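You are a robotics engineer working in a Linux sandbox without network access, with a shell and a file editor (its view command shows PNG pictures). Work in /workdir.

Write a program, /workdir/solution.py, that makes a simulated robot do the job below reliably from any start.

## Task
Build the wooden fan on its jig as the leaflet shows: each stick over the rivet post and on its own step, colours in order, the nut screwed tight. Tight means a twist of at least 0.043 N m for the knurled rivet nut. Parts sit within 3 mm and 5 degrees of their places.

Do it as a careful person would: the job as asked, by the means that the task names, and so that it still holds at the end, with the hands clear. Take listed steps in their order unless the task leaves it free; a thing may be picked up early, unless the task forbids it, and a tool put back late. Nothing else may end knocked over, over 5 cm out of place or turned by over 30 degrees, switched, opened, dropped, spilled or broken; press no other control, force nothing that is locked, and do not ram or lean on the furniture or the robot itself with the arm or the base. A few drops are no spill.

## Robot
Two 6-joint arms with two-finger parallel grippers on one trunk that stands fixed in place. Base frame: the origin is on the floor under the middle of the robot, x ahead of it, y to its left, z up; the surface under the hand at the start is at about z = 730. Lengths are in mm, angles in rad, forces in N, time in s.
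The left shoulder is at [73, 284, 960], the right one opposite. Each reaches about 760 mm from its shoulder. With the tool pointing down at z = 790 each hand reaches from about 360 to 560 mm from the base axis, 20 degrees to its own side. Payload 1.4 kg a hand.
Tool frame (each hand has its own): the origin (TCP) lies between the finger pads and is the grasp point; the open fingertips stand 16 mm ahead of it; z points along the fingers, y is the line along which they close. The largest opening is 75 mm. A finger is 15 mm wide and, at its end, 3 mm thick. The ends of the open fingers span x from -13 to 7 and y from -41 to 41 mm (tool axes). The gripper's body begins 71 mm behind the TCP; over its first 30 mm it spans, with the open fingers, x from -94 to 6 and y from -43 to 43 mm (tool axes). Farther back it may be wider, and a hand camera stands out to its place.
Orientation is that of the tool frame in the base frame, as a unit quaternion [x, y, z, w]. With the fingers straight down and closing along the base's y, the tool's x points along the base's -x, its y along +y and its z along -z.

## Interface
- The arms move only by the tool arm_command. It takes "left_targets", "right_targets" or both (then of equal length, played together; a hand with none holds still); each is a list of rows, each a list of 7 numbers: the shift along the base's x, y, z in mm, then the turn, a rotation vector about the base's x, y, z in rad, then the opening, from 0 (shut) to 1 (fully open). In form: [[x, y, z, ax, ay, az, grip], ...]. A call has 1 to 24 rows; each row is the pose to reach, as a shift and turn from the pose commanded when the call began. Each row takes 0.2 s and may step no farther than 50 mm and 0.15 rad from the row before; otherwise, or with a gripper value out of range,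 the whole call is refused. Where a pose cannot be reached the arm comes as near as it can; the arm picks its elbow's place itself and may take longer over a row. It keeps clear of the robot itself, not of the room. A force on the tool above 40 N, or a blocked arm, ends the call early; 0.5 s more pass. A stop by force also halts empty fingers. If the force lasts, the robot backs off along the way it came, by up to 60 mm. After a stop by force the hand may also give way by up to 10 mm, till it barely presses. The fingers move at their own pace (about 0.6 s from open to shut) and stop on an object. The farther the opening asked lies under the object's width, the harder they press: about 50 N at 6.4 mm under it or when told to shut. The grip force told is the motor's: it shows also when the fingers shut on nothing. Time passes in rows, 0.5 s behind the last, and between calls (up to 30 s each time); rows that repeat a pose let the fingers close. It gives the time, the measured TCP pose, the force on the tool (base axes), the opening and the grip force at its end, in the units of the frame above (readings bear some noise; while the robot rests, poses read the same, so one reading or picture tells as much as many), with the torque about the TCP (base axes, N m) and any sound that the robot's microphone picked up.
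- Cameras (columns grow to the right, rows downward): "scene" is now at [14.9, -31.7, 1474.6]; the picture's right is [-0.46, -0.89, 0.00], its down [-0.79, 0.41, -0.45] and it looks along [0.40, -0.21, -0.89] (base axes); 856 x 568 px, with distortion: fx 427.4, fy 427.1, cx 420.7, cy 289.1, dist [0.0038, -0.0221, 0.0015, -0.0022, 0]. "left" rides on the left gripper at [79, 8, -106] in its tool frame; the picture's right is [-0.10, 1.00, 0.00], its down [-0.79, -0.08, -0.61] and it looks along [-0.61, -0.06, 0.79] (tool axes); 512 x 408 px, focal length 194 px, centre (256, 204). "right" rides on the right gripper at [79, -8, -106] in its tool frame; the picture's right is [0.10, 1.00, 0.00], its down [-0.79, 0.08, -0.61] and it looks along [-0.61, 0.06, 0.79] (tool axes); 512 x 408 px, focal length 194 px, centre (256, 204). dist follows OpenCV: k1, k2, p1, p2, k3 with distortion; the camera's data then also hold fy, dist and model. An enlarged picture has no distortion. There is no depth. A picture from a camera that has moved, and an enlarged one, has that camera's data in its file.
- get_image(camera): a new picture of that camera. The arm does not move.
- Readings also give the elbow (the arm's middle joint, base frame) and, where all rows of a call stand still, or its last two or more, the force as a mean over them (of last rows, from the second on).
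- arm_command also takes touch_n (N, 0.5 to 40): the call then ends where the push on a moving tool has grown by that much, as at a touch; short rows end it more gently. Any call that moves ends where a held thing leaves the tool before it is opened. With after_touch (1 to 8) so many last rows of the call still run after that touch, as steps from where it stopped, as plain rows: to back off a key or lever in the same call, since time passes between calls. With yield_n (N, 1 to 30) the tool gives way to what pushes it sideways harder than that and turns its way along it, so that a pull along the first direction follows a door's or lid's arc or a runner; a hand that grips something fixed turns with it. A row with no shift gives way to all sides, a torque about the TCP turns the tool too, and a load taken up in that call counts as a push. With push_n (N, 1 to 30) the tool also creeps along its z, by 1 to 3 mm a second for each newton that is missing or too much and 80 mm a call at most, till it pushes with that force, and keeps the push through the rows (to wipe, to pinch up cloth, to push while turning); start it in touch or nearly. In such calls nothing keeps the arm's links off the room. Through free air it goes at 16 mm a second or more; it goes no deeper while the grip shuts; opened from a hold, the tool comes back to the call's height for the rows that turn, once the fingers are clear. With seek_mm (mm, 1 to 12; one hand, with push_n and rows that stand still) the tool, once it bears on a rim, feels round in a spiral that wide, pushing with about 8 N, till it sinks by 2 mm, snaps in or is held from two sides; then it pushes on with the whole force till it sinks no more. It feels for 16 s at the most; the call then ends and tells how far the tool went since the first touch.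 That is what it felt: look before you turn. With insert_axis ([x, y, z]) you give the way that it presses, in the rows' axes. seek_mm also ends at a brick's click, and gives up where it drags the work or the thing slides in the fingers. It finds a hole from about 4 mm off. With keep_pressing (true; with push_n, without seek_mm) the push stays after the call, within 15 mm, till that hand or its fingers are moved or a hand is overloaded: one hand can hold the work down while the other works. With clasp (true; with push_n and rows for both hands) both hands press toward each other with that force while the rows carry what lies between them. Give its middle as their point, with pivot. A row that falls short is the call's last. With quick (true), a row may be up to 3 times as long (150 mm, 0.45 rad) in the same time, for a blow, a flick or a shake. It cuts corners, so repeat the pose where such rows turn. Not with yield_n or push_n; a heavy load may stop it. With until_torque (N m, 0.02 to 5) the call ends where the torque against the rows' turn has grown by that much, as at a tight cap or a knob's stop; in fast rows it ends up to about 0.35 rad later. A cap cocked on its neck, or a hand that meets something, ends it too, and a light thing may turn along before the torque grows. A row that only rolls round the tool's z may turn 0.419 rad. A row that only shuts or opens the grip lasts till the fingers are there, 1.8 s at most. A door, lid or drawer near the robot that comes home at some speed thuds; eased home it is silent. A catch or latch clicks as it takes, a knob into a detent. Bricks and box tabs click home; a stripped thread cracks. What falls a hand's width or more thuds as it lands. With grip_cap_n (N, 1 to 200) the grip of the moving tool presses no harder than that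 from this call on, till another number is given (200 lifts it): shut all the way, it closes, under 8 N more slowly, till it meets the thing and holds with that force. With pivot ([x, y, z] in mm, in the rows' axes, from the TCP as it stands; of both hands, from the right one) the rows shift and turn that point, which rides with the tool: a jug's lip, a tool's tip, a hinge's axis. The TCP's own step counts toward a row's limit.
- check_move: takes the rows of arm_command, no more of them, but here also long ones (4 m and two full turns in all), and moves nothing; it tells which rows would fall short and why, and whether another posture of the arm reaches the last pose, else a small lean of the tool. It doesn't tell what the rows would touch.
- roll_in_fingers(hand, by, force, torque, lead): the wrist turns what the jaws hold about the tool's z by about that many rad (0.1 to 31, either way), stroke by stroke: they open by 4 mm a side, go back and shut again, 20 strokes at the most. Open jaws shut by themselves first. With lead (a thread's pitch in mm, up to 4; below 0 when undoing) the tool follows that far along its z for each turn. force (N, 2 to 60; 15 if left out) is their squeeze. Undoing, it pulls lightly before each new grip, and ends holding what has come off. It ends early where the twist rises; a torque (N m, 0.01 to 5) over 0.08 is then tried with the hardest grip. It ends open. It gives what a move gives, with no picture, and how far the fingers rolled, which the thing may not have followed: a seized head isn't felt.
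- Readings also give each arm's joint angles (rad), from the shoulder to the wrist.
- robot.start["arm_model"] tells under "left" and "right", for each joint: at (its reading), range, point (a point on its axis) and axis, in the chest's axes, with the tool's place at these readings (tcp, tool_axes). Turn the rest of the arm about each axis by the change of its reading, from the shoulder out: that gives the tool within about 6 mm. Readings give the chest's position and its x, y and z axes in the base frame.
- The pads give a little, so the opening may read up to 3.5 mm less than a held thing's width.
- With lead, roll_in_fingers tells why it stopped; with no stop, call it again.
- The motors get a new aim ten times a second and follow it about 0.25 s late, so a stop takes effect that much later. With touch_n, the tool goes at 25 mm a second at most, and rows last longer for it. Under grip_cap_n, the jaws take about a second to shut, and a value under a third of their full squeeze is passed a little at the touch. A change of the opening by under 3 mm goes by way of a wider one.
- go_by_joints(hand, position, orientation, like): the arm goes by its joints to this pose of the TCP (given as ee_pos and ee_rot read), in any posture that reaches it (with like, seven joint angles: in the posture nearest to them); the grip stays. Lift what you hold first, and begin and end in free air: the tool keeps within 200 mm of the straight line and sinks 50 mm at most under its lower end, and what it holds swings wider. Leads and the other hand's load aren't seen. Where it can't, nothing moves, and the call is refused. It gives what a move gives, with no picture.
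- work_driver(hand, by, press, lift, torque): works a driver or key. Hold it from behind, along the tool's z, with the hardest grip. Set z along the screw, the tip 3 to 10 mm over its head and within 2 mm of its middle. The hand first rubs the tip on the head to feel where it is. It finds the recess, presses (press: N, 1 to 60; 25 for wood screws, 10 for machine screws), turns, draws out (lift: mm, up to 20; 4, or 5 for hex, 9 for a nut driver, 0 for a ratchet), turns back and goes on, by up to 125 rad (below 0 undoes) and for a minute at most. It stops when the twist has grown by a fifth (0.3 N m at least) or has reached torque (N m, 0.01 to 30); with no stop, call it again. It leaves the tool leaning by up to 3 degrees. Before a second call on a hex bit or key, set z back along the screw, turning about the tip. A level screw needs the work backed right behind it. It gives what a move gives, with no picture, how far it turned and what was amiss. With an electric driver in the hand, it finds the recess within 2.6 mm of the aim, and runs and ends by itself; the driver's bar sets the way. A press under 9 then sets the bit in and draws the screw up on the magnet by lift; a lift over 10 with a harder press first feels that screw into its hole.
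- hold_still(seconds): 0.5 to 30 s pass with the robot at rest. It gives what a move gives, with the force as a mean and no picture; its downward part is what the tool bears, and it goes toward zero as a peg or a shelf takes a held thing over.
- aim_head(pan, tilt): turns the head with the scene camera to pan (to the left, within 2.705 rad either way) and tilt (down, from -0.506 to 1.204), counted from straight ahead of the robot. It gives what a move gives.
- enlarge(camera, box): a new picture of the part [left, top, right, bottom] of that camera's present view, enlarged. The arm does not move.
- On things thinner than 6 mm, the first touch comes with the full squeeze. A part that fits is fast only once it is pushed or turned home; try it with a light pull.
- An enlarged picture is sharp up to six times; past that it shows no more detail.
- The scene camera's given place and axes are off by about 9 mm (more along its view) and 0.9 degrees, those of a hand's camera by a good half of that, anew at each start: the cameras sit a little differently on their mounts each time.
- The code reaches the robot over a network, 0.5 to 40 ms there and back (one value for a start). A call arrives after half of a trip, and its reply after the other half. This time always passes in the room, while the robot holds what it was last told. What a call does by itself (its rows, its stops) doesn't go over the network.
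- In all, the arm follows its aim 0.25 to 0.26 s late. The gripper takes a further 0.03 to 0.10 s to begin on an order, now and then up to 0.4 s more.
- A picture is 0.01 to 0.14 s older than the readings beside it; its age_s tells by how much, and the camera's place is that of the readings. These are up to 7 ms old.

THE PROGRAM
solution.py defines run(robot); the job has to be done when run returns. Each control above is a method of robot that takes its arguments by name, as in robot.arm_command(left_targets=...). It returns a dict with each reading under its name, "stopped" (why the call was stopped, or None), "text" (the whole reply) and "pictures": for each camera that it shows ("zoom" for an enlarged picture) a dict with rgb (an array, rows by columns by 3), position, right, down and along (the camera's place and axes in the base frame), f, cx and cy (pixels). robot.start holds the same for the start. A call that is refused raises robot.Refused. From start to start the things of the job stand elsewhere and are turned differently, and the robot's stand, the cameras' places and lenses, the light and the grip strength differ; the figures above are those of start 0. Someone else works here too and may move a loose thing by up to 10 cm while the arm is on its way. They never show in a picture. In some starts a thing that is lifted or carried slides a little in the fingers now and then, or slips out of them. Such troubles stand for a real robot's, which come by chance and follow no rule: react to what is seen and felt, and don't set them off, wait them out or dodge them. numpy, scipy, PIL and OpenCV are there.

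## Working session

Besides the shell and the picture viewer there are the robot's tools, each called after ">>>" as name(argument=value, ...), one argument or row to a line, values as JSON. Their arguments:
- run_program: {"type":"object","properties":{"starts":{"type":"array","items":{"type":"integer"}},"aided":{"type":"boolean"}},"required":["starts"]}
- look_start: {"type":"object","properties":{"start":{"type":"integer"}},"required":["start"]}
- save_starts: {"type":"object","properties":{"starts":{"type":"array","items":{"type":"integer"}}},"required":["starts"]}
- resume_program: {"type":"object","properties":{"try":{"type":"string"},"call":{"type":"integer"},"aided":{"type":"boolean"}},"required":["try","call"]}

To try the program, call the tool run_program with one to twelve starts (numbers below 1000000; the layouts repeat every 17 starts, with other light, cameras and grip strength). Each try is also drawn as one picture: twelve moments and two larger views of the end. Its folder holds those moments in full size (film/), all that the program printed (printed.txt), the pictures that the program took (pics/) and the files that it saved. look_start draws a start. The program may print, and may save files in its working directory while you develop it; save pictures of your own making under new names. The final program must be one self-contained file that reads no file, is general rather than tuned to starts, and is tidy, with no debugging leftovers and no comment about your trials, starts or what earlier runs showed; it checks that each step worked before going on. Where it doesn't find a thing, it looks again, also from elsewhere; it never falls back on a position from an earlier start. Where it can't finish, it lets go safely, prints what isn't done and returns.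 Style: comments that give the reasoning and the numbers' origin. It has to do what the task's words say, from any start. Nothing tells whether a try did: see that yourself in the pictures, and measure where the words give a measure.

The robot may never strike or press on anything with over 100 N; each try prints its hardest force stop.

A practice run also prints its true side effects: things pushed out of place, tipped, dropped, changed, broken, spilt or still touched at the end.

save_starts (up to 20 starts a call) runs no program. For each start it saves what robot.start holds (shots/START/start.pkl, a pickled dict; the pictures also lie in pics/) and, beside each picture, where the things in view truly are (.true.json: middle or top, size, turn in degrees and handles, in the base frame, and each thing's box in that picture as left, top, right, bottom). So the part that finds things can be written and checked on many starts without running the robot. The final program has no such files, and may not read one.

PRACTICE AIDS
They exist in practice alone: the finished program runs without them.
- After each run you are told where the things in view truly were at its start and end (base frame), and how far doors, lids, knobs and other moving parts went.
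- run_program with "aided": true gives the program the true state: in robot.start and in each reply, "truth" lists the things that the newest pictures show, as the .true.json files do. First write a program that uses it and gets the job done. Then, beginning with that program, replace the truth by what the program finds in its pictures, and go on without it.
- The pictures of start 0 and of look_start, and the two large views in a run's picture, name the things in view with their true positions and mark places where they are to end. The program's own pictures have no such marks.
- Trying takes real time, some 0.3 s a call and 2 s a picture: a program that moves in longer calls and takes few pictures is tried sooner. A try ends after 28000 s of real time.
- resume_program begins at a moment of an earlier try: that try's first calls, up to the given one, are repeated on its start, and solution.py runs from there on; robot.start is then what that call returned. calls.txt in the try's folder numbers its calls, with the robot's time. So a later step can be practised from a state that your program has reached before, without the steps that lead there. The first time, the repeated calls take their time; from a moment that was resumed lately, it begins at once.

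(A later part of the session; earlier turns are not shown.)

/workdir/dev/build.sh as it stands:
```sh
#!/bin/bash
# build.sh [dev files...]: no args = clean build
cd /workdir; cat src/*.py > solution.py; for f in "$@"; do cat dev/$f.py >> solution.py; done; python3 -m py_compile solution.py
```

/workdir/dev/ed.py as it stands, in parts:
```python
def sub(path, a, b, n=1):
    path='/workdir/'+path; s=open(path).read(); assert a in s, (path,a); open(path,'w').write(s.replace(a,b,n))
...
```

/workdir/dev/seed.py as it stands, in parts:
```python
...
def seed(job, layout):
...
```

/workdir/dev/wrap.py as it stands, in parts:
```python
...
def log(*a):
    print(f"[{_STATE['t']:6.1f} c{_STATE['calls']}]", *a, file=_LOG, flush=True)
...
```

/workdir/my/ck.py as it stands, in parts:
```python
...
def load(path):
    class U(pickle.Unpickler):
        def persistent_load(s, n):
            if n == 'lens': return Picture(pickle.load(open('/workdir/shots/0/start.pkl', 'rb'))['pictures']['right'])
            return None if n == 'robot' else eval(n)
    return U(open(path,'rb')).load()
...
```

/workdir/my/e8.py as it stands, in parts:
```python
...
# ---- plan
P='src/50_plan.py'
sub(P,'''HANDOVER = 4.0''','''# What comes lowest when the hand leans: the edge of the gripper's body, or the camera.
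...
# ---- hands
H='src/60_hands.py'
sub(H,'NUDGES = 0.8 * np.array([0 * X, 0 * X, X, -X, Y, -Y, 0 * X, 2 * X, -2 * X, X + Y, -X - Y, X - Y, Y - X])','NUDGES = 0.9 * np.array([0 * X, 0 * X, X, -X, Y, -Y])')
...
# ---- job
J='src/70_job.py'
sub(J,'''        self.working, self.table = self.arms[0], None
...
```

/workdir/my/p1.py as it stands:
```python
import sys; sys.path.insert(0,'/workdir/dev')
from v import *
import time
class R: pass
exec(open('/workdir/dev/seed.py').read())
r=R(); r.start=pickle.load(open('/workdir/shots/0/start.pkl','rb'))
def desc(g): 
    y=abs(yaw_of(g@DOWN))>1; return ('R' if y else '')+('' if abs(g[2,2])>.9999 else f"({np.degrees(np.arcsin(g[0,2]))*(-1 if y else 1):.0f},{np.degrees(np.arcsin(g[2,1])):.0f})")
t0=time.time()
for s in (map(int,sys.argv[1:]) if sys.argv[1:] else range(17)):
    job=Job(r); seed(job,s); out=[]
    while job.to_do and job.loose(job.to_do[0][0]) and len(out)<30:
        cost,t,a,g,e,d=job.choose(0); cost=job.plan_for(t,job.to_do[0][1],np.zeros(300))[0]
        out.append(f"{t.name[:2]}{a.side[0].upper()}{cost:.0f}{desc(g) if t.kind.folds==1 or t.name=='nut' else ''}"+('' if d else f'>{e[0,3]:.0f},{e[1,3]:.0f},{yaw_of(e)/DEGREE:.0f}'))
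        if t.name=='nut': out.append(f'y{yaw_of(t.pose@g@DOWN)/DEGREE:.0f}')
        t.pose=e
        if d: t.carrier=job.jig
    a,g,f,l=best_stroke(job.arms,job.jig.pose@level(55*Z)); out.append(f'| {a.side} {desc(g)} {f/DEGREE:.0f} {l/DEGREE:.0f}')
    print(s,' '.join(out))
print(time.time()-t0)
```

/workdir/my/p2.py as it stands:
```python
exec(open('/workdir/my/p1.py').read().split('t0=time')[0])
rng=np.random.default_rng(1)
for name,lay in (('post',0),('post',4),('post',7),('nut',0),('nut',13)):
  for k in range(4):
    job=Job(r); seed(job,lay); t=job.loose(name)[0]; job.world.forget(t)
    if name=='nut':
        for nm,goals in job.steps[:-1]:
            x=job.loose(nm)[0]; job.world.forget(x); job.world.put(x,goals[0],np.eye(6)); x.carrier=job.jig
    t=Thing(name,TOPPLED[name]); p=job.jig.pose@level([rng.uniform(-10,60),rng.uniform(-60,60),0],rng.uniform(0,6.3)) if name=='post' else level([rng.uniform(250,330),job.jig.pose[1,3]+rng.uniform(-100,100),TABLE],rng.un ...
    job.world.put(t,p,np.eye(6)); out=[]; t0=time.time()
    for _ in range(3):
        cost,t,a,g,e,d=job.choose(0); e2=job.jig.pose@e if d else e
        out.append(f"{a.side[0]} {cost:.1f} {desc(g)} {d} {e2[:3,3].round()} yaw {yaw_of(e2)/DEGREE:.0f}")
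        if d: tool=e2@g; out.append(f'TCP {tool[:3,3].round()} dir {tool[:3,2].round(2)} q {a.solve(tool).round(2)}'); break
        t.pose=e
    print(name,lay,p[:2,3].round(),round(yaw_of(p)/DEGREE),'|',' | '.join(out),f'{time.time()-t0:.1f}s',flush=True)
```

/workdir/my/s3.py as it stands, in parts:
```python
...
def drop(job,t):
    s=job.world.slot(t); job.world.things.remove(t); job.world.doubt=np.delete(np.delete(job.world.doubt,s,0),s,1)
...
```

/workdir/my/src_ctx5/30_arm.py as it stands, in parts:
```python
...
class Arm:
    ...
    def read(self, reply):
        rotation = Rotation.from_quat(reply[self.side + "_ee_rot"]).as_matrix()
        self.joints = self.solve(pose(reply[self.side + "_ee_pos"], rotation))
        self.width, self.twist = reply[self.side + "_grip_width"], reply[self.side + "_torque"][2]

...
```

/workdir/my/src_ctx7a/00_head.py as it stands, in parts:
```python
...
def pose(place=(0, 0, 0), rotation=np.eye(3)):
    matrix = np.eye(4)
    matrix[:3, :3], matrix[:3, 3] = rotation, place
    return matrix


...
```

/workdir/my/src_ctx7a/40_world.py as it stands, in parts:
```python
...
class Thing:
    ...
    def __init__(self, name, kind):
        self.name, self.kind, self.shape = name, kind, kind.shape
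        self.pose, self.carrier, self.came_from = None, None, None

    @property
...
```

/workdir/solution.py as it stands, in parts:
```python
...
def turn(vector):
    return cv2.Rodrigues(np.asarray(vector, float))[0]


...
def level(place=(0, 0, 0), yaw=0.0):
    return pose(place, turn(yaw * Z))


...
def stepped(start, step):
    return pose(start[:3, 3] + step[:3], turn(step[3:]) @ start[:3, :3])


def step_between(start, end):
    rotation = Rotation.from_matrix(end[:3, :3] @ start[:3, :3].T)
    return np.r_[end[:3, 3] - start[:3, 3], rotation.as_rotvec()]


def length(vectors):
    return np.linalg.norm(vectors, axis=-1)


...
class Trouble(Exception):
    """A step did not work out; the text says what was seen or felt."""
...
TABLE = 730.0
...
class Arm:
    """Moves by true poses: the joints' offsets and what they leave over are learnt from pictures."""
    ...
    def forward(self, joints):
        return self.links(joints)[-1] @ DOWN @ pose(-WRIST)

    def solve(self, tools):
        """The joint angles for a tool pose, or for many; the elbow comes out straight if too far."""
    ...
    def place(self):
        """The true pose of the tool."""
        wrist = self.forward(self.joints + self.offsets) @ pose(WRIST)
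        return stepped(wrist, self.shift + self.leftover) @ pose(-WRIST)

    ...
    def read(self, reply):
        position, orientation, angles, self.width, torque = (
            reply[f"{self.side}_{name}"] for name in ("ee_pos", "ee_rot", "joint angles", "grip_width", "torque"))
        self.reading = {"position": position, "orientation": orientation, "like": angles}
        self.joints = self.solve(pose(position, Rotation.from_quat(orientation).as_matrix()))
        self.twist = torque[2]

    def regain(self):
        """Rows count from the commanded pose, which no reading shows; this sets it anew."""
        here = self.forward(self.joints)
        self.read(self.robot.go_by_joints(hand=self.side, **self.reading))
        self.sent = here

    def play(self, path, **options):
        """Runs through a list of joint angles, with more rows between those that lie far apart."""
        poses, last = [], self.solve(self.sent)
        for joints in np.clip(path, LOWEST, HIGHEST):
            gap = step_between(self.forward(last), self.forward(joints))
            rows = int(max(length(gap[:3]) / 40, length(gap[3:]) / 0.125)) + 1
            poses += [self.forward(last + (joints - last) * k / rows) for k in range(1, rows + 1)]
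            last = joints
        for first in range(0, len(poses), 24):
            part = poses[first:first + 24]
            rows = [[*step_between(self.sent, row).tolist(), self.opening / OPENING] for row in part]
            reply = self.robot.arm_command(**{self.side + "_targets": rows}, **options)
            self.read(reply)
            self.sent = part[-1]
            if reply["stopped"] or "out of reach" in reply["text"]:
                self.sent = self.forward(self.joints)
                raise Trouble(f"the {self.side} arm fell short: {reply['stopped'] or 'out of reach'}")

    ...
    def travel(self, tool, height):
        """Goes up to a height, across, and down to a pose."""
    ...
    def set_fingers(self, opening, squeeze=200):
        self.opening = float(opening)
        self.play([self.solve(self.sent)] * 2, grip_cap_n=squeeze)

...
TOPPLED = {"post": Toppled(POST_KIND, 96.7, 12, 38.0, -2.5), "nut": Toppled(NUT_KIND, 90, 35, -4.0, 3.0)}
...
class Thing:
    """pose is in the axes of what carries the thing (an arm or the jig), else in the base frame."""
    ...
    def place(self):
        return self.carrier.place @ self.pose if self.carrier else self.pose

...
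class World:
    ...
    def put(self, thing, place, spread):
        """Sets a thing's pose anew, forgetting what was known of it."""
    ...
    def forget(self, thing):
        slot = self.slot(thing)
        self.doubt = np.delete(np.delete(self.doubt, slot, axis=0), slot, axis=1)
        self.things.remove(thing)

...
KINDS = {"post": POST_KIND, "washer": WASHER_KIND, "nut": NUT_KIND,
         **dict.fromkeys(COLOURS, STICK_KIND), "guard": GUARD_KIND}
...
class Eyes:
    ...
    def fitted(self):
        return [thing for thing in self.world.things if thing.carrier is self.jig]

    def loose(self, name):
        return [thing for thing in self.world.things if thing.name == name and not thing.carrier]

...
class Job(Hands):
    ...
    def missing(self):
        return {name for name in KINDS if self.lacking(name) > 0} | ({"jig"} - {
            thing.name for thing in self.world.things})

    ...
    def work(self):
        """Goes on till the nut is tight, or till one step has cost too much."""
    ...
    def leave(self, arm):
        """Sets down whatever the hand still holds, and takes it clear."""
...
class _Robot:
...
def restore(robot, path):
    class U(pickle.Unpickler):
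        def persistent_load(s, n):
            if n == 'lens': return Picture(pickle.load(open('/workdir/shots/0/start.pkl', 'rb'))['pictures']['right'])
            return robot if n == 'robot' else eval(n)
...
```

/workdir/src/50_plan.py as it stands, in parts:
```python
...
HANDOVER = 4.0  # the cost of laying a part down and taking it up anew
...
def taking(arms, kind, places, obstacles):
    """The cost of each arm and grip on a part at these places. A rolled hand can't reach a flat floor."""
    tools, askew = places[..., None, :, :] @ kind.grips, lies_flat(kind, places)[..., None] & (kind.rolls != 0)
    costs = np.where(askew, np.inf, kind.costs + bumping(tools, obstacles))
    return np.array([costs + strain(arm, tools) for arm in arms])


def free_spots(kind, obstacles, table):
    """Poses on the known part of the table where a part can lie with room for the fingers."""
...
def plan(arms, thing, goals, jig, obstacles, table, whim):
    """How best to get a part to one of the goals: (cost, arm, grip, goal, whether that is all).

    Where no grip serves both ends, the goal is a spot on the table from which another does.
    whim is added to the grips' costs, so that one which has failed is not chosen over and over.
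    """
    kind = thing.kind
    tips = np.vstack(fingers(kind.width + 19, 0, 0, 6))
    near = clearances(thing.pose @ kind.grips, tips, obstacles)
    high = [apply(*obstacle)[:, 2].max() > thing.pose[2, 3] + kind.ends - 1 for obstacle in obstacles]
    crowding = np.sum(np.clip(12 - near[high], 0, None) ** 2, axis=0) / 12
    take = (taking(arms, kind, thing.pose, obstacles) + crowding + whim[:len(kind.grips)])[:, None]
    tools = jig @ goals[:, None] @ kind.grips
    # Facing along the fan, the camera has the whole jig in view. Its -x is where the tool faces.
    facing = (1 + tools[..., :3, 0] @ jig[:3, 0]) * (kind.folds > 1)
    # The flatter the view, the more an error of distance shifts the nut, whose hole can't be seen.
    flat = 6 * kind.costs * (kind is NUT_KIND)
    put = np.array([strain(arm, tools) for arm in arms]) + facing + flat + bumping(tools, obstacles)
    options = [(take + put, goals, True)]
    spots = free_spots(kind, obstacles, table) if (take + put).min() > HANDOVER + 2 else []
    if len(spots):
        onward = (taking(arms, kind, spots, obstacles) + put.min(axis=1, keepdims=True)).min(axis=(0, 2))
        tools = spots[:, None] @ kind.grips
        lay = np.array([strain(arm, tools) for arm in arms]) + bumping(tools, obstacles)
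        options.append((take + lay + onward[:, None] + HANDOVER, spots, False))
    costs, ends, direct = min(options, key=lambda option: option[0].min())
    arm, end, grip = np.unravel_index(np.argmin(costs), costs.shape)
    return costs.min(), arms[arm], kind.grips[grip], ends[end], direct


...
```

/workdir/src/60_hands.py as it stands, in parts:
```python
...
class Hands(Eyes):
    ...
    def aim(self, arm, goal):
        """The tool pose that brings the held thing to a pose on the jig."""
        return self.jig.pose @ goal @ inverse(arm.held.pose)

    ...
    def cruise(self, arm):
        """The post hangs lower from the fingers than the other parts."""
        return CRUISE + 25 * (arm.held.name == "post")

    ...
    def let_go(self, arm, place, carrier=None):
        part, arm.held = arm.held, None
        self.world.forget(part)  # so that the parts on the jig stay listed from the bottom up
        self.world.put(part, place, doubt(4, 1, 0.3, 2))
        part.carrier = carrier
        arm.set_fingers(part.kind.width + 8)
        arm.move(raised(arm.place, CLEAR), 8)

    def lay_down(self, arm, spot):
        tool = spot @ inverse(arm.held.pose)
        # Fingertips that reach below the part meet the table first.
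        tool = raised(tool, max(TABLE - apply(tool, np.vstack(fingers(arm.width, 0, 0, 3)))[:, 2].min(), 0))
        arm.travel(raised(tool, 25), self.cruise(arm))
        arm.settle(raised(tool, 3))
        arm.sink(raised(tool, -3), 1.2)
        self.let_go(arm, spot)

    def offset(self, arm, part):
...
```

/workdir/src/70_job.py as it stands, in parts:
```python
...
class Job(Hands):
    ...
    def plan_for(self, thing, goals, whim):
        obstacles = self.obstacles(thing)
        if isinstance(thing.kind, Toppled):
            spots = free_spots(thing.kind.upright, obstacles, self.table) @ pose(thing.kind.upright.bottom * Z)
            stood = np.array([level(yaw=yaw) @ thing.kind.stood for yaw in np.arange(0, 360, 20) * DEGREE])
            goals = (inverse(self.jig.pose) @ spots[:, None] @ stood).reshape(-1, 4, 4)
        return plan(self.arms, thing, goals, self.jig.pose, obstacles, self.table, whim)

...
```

```bash
cd /workdir; cat > my/e11.py <<'EOF'
import sys; sys.path.insert(0,'/workdir/dev')
from ed import sub, between
sub('src/40_world.py','''        self.pose, self.carrier, self.came_from = None, None, None
''','''        self.pose, self.carrier, self.came_from, self.times_laid = None, None, None, 0
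''')
sub('src/50_plan.py','options.append((take + lay + onward[:, None] + HANDOVER, spots, False))','options.append((take + lay + onward[:, None] + HANDOVER * (1 + 3 * thing.times_laid), spots, False))')
sub('src/60_hands.py','''        self.let_go(arm, spot)
''','''        arm.held.times_laid += 1
        self.let_go(arm, spot)
''')
sub('src/70_job.py','''            spots = free_spots(thing.kind.upright, obstacles, self.table) @ pose(thing.kind.upright.bottom * Z)
''','''            upright = thing.kind.upright
            spots = free_spots(upright, obstacles, self.table)
            costs = taking(self.arms, upright, spots, obstacles).min(axis=(0, 2))
            spots = spots[costs <= costs.min() + 0.5] @ pose(upright.bottom * Z)
''')
sub('my/p2.py','t.pose=e\n','t.pose=e; t.times_laid+=1\n')
EOF
python3 my/e11.py; cat my/p1.txt; ps aux | grep p1.py | head -1;  timeout 500 python3 my/p2.py
```

```text
0 poR1 waR1 guR1 reL8(-8,-10) orL8(-8,-15) yeR1 grR2(0,5) blR1 blL17(8,5)>258,-134,-90 blR2(-8,0) grL17(8,5)>258,-134,-90 grR2(-8,0) yeL17(8,5)>258,-134,-90 yeR2(-8,0) orR1 reR1 guL17(8,5)>258,-134,-90 guR2(-8,0) waL7>258,-79,0 waR1 nuR4R(4,0) y-60 | right  465 300
1 poL7 waL1 guR1 reL1 orL1 yeL1 grL2 blL2(8,0) blR1 grR1 yeR1 orR1 reR1 guL3(8,0) waR1 | right  480 315
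2 poL10 waL2 guL2 reL1 orL2(0,-5) yeR3(8,5) grR5(8,10) blL3(8,-5) blR2(8,0) grL12(16,10) yeL6(16,5) orR1 reR1 guR1 waR1 nuR10R y-90 | right (8,0) 480 315
3 poL6 waR5 guR6(8,10) reR4(0,10) orR4(-8,5) yeR3(-8,5) grR9>313,-53,0 grL1 blL1 blR10R(16,0) grL3 yeL1 orL2(-8,0) reL2(-8,0) guL5(-8,-5) waL1 nuR14(-31,0)>258,-53,0 y-15 nuL2 y45 | left  510 345
4 poL2 waR1 guL9R(8,0) reL3(-8,0) orL2(-8,0) yeL3(-8,0) grL9 blL5(-8,-10) blR1 grR3(0,5) yeR1 orR1 reR1 guR1 waL1 | right  465 300
5 poL2 waR2 guL3(-8,0) reL3(-8,-5) orL3(-8,-5) yeL9(-8,5)>307,178,-60 yeL2(8,0) grL12(-8,10)>307,178,-60 grL3(8,0) blL9(-8,0)>307,178,-60 blL3(16,0) blR4(16,5) grR5(8,10) yeR3(8,5) orR2(0,5) reR2(0,5) guR3(-8,0) waL2 | left (8,0) 420 255
6 poL8 waL2 guL8>272,-90,-10 guR2(-8,0) reR1 orR1 yeR2 grR9(0,10)>304,-168,20 grR2(8,0) blR2(8,0) blL3(-8,0) grL12(0,10)>270,289,80 grL2 yeL10 orL4(0,-10) reL5(8,-10) guR4(8,5) waR1 nuR2R y120 | right (8,0) 390 225
7 poL2 waR1 guL3(-8,0) reL3(-8,0) orL4(-8,-5) yeL9(-8,5)>301,166,-70 yeL2(8,0) grL14(-8,15)>301,-19,70 grR2(8,0) blL9(-8,0)>301,-19,70 blR2(8,0) blR2(8,0) grR5(0,10) yeR2(0,5) orR1 reR1 guR1 waL2 nuR25 y0 | right (8,0) 480 315
8 poR6 waL2 guL9R(8,0) reL3(-8,0) orL3(-8,0) yeL3(-8,-5) grL6(0,-5) blL8(0,-10) blR1 grR1 yeR1 orR1 reR1 guR1 waR1 | right  480 315
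9 poL8 waL2 guL2(-8,0) reL2(-8,0) orL2(-8,-5) yeL9(-8,5)>310,147,-80 yeL2(8,0) grL14(-8,15)>310,147,-80 grL3(8,0) blL7(8,-5) blR2(8,0) grR4(0,10) yeR2(0,5) orR1 reR1 guR1 waR2 nuR27(32,0)>361,-128,0 y0 nuR1 y0 | right (8,0) 480 315
10 poL12>314,-9,0 poR1 waL5>314,-9,0 waR1 guL6(-8,0) reL5(-8,-10) orL7(-8,-15) yeR3(8,5) grL16(0,15)>323,-64,-80 grR3 blR1 blL11(0,5)>308,-64,-80 blR3 grR6(0,15) yeL12(0,10)>308,-64,-80 yeR3(-8,0) orR1 reR1 guR1 waR1 nuR1 y0 | right  465 300
11 poL9 waL8>230,-69,0 waR11 guL15R(8,10) reL5(-8,-5) orL6(-8,-10) yeL13(0,-10) grL20R(-8,10) blL16(8,-15) blR1 grR2(0,5) yeR1 orR1 reR1 guR1 waR1 nuR7 y30 | right  465 300
12 poL4 waL4 guL7(-8,0) reL4(-8,-5) orL4(-8,-5) yeL9(-8,0)>224,-25,-60 yeR1 grR2(8,5) blL9(-8,0)>224,-25,-60 blR1 blR1 grL11(-8,5)>224,-25,-60 grR1 yeR1 orR1 reR1 guR1 waR1 | right  465 300
13 poL11>282,20,0 poR1 waL5>282,-10,0 waR1 guL5(-8,-5) reL6(-8,-10) orL7(0,-15) yeL9(8,0)>280,-100,-60 yeR1 grR3(8,5) blL9(8,0)>280,-100,-60 blR1 blR1 grL10(8,5)>280,-100,-60 grR1 yeR2(0,5) orR1 reR1 guR1 waR1 nuR1 y30 | right  465 300
14 poL7 waL2 guL3(-8,0) reL1 orL1 yeL3(0,-5) grL7(8,0) blL4(0,-10) blR1 grR3(0,10) yeR1(0,5) orR1 reR1 guR1 waR1 | right  480 315
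15 poR1 waR3 guL12(0,5)>242,-93,-70 guR1 reR1 orL12>242,-93,-70 orR1 yeL13(8,5)>242,-93,-70 yeR1 grL17(8,10)>263,-122,-80 grR1 blL12>242,-93,-70 blR1 blR1 grR8(16,10) yeR4(16,5) orR1 reL12>242,-93,-70 reR1 guR2(8,5) waR1 | right  450 285
16 poL1 waL2 guL10R(8,0) reL7(-8,5) orL3(-8,0) yeL4(-8,0) grL8(-8,5) blL4(-8,-5) blR1 grR2(0,5) yeR1 orR1 reR1 guR1 waR1 | right  465 300
285.69145107269287
agent     9493  0.0  0.0   4320  2592 ?        S    18:21   0:00 grep p1.py
post 0 [ 343. -171.] 52 | l 22.9 (-32,0) True [ 258. -202.  750.] yaw -80 | TCP [ 256. -190.  777.] dir [ 0.14 -0.78 -0.61] q [-1.14  0.76  1.67 -3.34 -0.2  -0.16] 1.6s
post 0 [ 373. -248.] 153 | r 25.8 R False [ 201. -513.  730.] yaw 50 | r 18.2 (-32,0) True [ 211. -561.  750.] yaw -120 | TCP [ 217. -551.  777.] dir [-0.4  -0.69 -0.61] q [-0.65  0.4   2.2  -2.77 -0.91 -1.36] 3.3s
post 0 [ 365. -236.] -162 | r 25.8 R False [ 201. -513.  730.] yaw 50 | r 18.2 (-32,0) True [ 211. -561.  750.] yaw -120 | TCP [ 217. -551.  777.] dir [-0.4  -0.69 -0.61] q [-0.65  0.4   2.2  -2.77 -0.91 -1.36] 3.4s
post 0 [ 309. -195.] -166 | r 25.8 R False [ 201. -513.  730.] yaw 50 | r 18.2 (-32,0) True [ 211. -561.  750.] yaw -120 | TCP [ 217. -551.  777.] dir [-0.4  -0.69 -0.61] q [-0.65  0.4   2.2  -2.77 -0.91 -1.36] 3.3s
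post 4 [273. -99.] 105 | r 25.6  False [ 249. -385.  730.] yaw -90 | r 9.0 (-32,0) True [ 521. -251.  750.] yaw 40 | TCP [ 512. -258.  777.] dir [ 0.61  0.51 -0.61] q [-0.07  0.63  1.9  -3.28  0.59  0.53] 4.9s
post 4 [ 276. -178.] 142 | r 25.7 R False [ 242. -449.  730.] yaw 70 | r 9.1 (-32,0) True [ 521. -251.  750.] yaw 40 | TCP [ 512. -258.  777.] dir [ 0.61  0.51 -0.61] q [-0.07  0.63  1.9  -3.28  0.59  0.53] 4.7s
post 4 [ 259. -161.] -93 | r 21.4 (-32,0) True [ 521. -251.  750.] yaw 40 | TCP [ 512. -258.  777.] dir [ 0.61  0.51 -0.61] q [-0.07  0.63  1.9  -3.28  0.59  0.53] 2.4s
post 4 [ 267. -135.] -10 | r 23.4 (-32,0) True [ 521. -251.  750.] yaw 40 | TCP [ 512. -258.  777.] dir [ 0.61  0.51 -0.61] q [-0.07  0.63  1.9  -3.28  0.59  0.53] 2.3s
post 7 [474.   2.] -165 | r 27.6 R(8,0) False [ 322. -120.  730.] yaw -70 | r 9.0 (-32,0) True [360. 136. 750.] yaw 60 | TCP [354. 126. 777.] dir [ 0.4   0.69 -0.61] q [ 0.95  0.73  1.74 -3.39  0.08  0.06] 3.4s
post 7 [426. -66.] -10 | r 26.1  False [ 295. -274.  730.] yaw 80 | r 9.0 (-32,0) True [360. 136. 750.] yaw 60 | TCP [354. 126. 777.] dir [ 0.4   0.69 -0.61] q [ 0.95  0.73  1.74 -3.39  0.08  0.06] 3.4s
post 7 [443. -71.] -135 | r 25.9 R False [ 355. -179.  730.] yaw -80 | r 9.0 (-32,0) True [360. 136. 750.] yaw 60 | TCP [354. 126. 777.] dir [ 0.4   0.69 -0.61] q [ 0.95  0.73  1.74 -3.39  0.08  0.06] 3.3s
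post 7 [461. -11.] -29 | r 28.0 (8,0) False [302.  -0. 730.] yaw 50 | l 9.0 (-32,0) True [ 360. -169.  750.] yaw -60 | TCP [ 354. -159.  777.] dir [ 0.4  -0.69 -0.61] q [-0.99  0.8   1.6  -3.32 -0.05 -0.03] 3.4s
nut 0 [ 253. -219.] 166 | r 7.3 R(-8,0) False [ 215. -528.  730.] yaw 30 | r 2.8 (-8,0) True [ 532. -289.  737.] yaw 0 | TCP [ 517. -289.  748.] dir [ 0.73  0.   -0.68] q [ 0.03  0.69  1.94 -3.45 -0.02 -0.02] 2.7s
nut 0 [ 255. -197.] -52 | r 4.5 (-8,0) True [ 532. -289.  737.] yaw 0 | TCP [ 517. -289.  748.] dir [ 0.73  0.   -0.68] q [ 0.03  0.69  1.94 -3.45 -0.02 -0.02] 0.3s
nut 0 [ 297. -273.] -57 | r 13.0 (-8,0) True [ 532. -289.  737.] yaw 0 | TCP [ 517. -289.  748.] dir [ 0.73  0.   -0.68] q [ 0.03  0.69  1.94 -3.45 -0.02 -0.02] 2.4s
nut 0 [ 291. -223.] -88 | r 69.7  False [ 259. -137.  730.] yaw 50 | r 5.3 (-8,0) True [ 532. -289.  737.] yaw 0 | TCP [ 517. -289.  748.] dir [ 0.73  0.   -0.68] q [ 0.03  0.69  1.94 -3.45 -0.02 -0.02] 2.7s
nut 13 [262. -80.] -113 | r 5.3 R(24,0) True [ 280. -216.  737.] yaw 120 | TCP [ 287. -229.  751.] dir [-0.26  0.45 -0.86] q [-0.12  0.71  1.92 -2.28  0.42 -0.85] 0.3s
nut 13 [ 313. -205.] -70 | r 1.1 (-8,0) True [358.  25. 737.] yaw 80 | TCP [356.   9. 748.] dir [ 0.13  0.72 -0.68] q [ 0.66  0.66  1.95 -3.28  0.51  0.55] 0.3s
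nut 13 [ 265. -227.] -51 | r 1.1 (-8,0) True [358.  25. 737.] yaw 80 | TCP [356.   9. 748.] dir [ 0.13  0.72 -0.68] q [ 0.66  0.66  1.95 -3.28  0.51  0.55] 0.3s
nut 13 [319. -68.] 170 | r 5.4 R(16,0) True [ 280. -156.  737.] yaw 120 | TCP [ 288. -170.  749.] dir [-0.31  0.55 -0.78] q [ 0.03  0.8   1.87 -2.3   0.59 -0.97] 0.3s
```

```bash
cd /workdir; cat > dev/drop.py <<'EOF'
_START = int(os.getcwd().split('start')[-1].split('/')[0]) if 'start' in os.getcwd() else -1
_DROPS = {154: ('post', 0.5), 167: ('post', 1.0), 164: ('post', 0.8), 169: ('nut', 0.2), 165: ('nut', 0.3)}
_arrive = Hands.arrive
def _drop(s, arm, mouth):
    if _START in _DROPS and _DROPS[_START][0] == arm.held.name:
        share = _DROPS.pop(_START)[1]; end = s.aim(arm, pose(40 * X) @ mouth); start = arm.place
        tool = stepped(start, share * step_between(start, end)); tool[2, 3] = s.cruise(arm)
        arm.travel(tool @ pose(rotation=turn(0.3 * X)), s.cruise(arm)); arm.set_fingers(40); log('FORCED DROP at', arm.place[:3, 3]); print('forced drop')
        raise Trouble('dev drop')
    _arrive(s, arm, mouth)
Hands.arrive = _drop
EOF
dev/build.sh wrap drop; python3 - <<'EOF'
import os; os.chdir('/tmp'); s=open('/workdir/solution.py').read(); exec(s); print('ok', _START)
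EOF
python3 -m pyflakes solution.py 2>/dev/null | head; cp -r src my/src_ctx8a
sed -n '/def pick/,/def aim/p' src/60_hands.py; sed -n '/def lay_down/,/def offset/p' src/60_hands.py; grep -n "unchecked\|self.ways\|\.lead(" src/*.py dev/wrap.py
```

```text
ok -1
    def pick(self, arm, thing, grip):
        kind = thing.kind
        arm.opening = kind.width + 19
        arm.travel(raised(thing.pose @ grip, 45), CRUISE)
        yaws = np.arange(-4, 5, 2) * DEGREE if kind.folds < 12 else (0.0,)
        if not self.locate(arm, thing, self.close_up(arm, thing, 22), 8, yaws):
            self.lose(thing)
        # Over a floor, the fingers are lined up just above it and then set down on it.
        hover = kind.bottom - kind.ends + 2.5 if lies_flat(kind, thing.pose) else 0.0
        for _ in range(4):
            arm.settle(raised(thing.pose @ grip, hover))
            if not self.locate(arm, thing, self.close_up(arm, thing, 8), 3):
                self.lose(thing)
            miss = step_between(raised(thing.pose @ grip, hover), arm.place)
            if length(miss[:2]) < 2.0 and abs(miss[2]) < 1.0:
                break
        if length(miss[:2]) > 5 or miss[2] > 3:  # shutting the fingers there would shove the part
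            raise Trouble(f"the fingers do not get down to the {thing.name}")
        if hover:
            arm.sink(raised(thing.pose @ grip, hover - 5), 1.2)
        held = inverse(arm.place) @ thing.pose
        arm.set_fingers(0)
        if not self.holds(arm, kind):
            arm.set_fingers(kind.width + 19)
            self.lose(thing)
        held[1, 3] = 0  # the fingers have pushed it to their middle
        thing.came_from, thing.pose, thing.carrier, arm.held = thing.pose, held, arm, thing
        self.handled.add(thing.name)
        arm.move(raised(arm.place, 25))

    def aim(self, arm, goal):
    def lay_down(self, arm, spot):
        tool = spot @ inverse(arm.held.pose)
        # Fingertips that reach below the part meet the table first.
        tool = raised(tool, max(TABLE - apply(tool, np.vstack(fingers(arm.width, 0, 0, 3)))[:, 2].min(), 0))
        arm.travel(raised(tool, 25), self.cruise(arm))
        arm.settle(raised(tool, 3))
        arm.sink(raised(tool, -3), 1.2)
        arm.held.times_laid += 1
        self.let_go(arm, spot)

    def offset(self, arm, part):
src/30_arm.py:135:        self.play(path[1:] + np.clip((path[-1] - path[0]) / FRICTION, -1, 1) * self.lead(path[-1]))
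src/30_arm.py:151:        self.play(path + [path[-1] + np.sign(last - first) * self.lead(path[-1])])
src/30_arm.py:164:        lead, back = ways * self.lead(path[-1]), path[0] - ways * (2 * FRICTION + 0.007)
src/30_arm.py:188:        path += np.clip(np.gradient(path, axis=0) / 0.002, -1, 1) * self.lead(path[len(path) // 2])
```

```bash
cd /workdir; cat dev/seed.py; cat > my/dry.py <<'EOF'
import sys, os, pickle, types; os.chdir('/tmp'); exec(open('/workdir/solution.py').read()); exec(open('/workdir/dev/seed.py').read())
rng=np.random.default_rng(int(sys.argv[2]) if sys.argv[2:] else 0)
class Fake:
    class Refused(Exception): pass
    def __init__(s):
        s.start=pickle.load(open('/workdir/shots/0/start.pkl','rb')); s.st=dict(s.start); s.job=None
        s.cmd={h:pose(s.start[h+'_ee_pos'],Rotation.from_quat(s.start[h+'_ee_rot']).as_matrix()) for h in('left','right')}
    def reply(s,h):
        p=s.cmd[h]; s.st[h+'_ee_pos']=(p[:3,3]+[0,0,rng.uniform(0,14)]).tolist(); s.st[h+'_ee_rot']=Rotation.from_matrix(p[:3,:3]).as_quat().tolist(); s.st.update(stopped=None,text=''); s.st[h+'_torque']=[0,0,.2]; return dict(s.st)
    def arm_command(s,**k):
        h='left' if 'left_targets' in k else 'right'; rows=np.array(k[h+'_targets']); assert len(rows)<=24
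        d=np.diff(np.vstack([np.zeros(7),rows]),axis=0); assert length(d[:,:3]).max()<50
        s.cmd[h]=stepped(s.cmd[h],rows[-1,:6]); s.st[h+'_grip_width']=max(75*rows[-1,6], s.w); return s.reply(h)
    def go_by_joints(s,hand,**k): return s.reply(hand)
f=Fake(); f.w=0; job=Job(_Robot(f)); lay=int(sys.argv[1]); seed(job,lay)
Arm.photograph=lambda *a,**k: None; Eyes.locate=lambda *a,**k: True; Eyes.views=lambda *a,**k: None
mk=lambda p,q=1: types.SimpleNamespace(pose=p,quality=q,count=50,step=np.zeros(6))
Eyes.measure=lambda s,arm,t,*a,**k: mk(t.place@pose(Z*(9 if t.carrier is arm and rng.random()<.15 else 0)), rng.choice([1,1,.65]))
def best_fit(v,sh,p,*a,**k): return mk(p,rng.choice([1,1,1,.3]))
Hands.holds=lambda *a: True
def _lr(s,n):
    for nm in s.missing(): s.world.put(Thing(nm,KINDS[nm]),level([300,-150,TABLE-KINDS[nm].bottom],-1.57),np.eye(6))
Job.look_round=_lr
t=job.loose('post')[0]; job.world.forget(t); job.world.put(Thing('post',TOPPLED['post']),job.jig.pose@level([30,20,0],2.0),np.eye(6))
Arm.read0=Arm.read
def rd(s,r):
    s.read0(r); s.joints=s.solve(s.forward(s.joints)); 
for a in job.arms: a.regain()
Arm.lead=(lambda L: lambda s,j: 0.3*L(s,j))(Arm.lead)
job.work(); job.leave(job.working); print('tight',job.tight,len(job.fitted()),_STATE['calls'])
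EOF
timeout 500 python3 my/dry.py 4 | sort | uniq -c | tail; grep -c make_up /tmp/log.txt; grep PLAN /tmp/log.txt | head -5 | cut -c1-150
```

```text
NUTS = {0: (207, -411), 2: (457, -437), 3: (178, -205), 6: (535, -160), 7: (369, -272), 9: (640, -270), 10: (330, -264), 13: (322, -88), 11: (305, -735)}
def seed(job, layout):
    things = [(n, p) for n, p in pickle.load(open('/workdir/my/layouts.pkl', 'rb'))[layout] if n != 'nut']
    if layout in NUTS: things.append(('nut', level([*NUTS[layout], 744])))
    for name, place in things:
        t = job.jig if name == 'jig' else Thing(name, KINDS[name])
        job.world.put(t, place, doubt(3, .3, .1, 1.5))
        if name in COLOURS: job.racks.append(place)
    job.table = job.mark_out()
      1 Setback: the fingers do not get down to the guard.
      9 Setback: the nut is not seen on the post.
      1 tight False 16 574
66
[   0.0 c2] PLAN 16 25.6 post [ 288.51 -114.7   742.  ] right [0. 0. 0.] [ 248.6  -384.52  730.  ] -90 False
[   0.0 c23] PLAN 16 9.0 post [ 248.6  -384.52  730.  ] right [ 0. 32.  0.] [271.14 -99.48   8.48] 44 True
[   0.0 c39] PLAN 16 0.5 post [ 300. -150.  730.] right [ 0.  0. 90.] [-0. -0. -8.] -90 True
[   0.0 c59] PLAN 15 2.7 washer [ 307.  -492.   752.3] right [ -8.38   4.84 119.77] [0.  0.  3.8] -120 True
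[   0.0 c74] PLAN 14 10.5 guard [471.19 258.45 751.6 ] left [ 12.56  -0.   179.56] [0.  0.  7.5] 69 True
```

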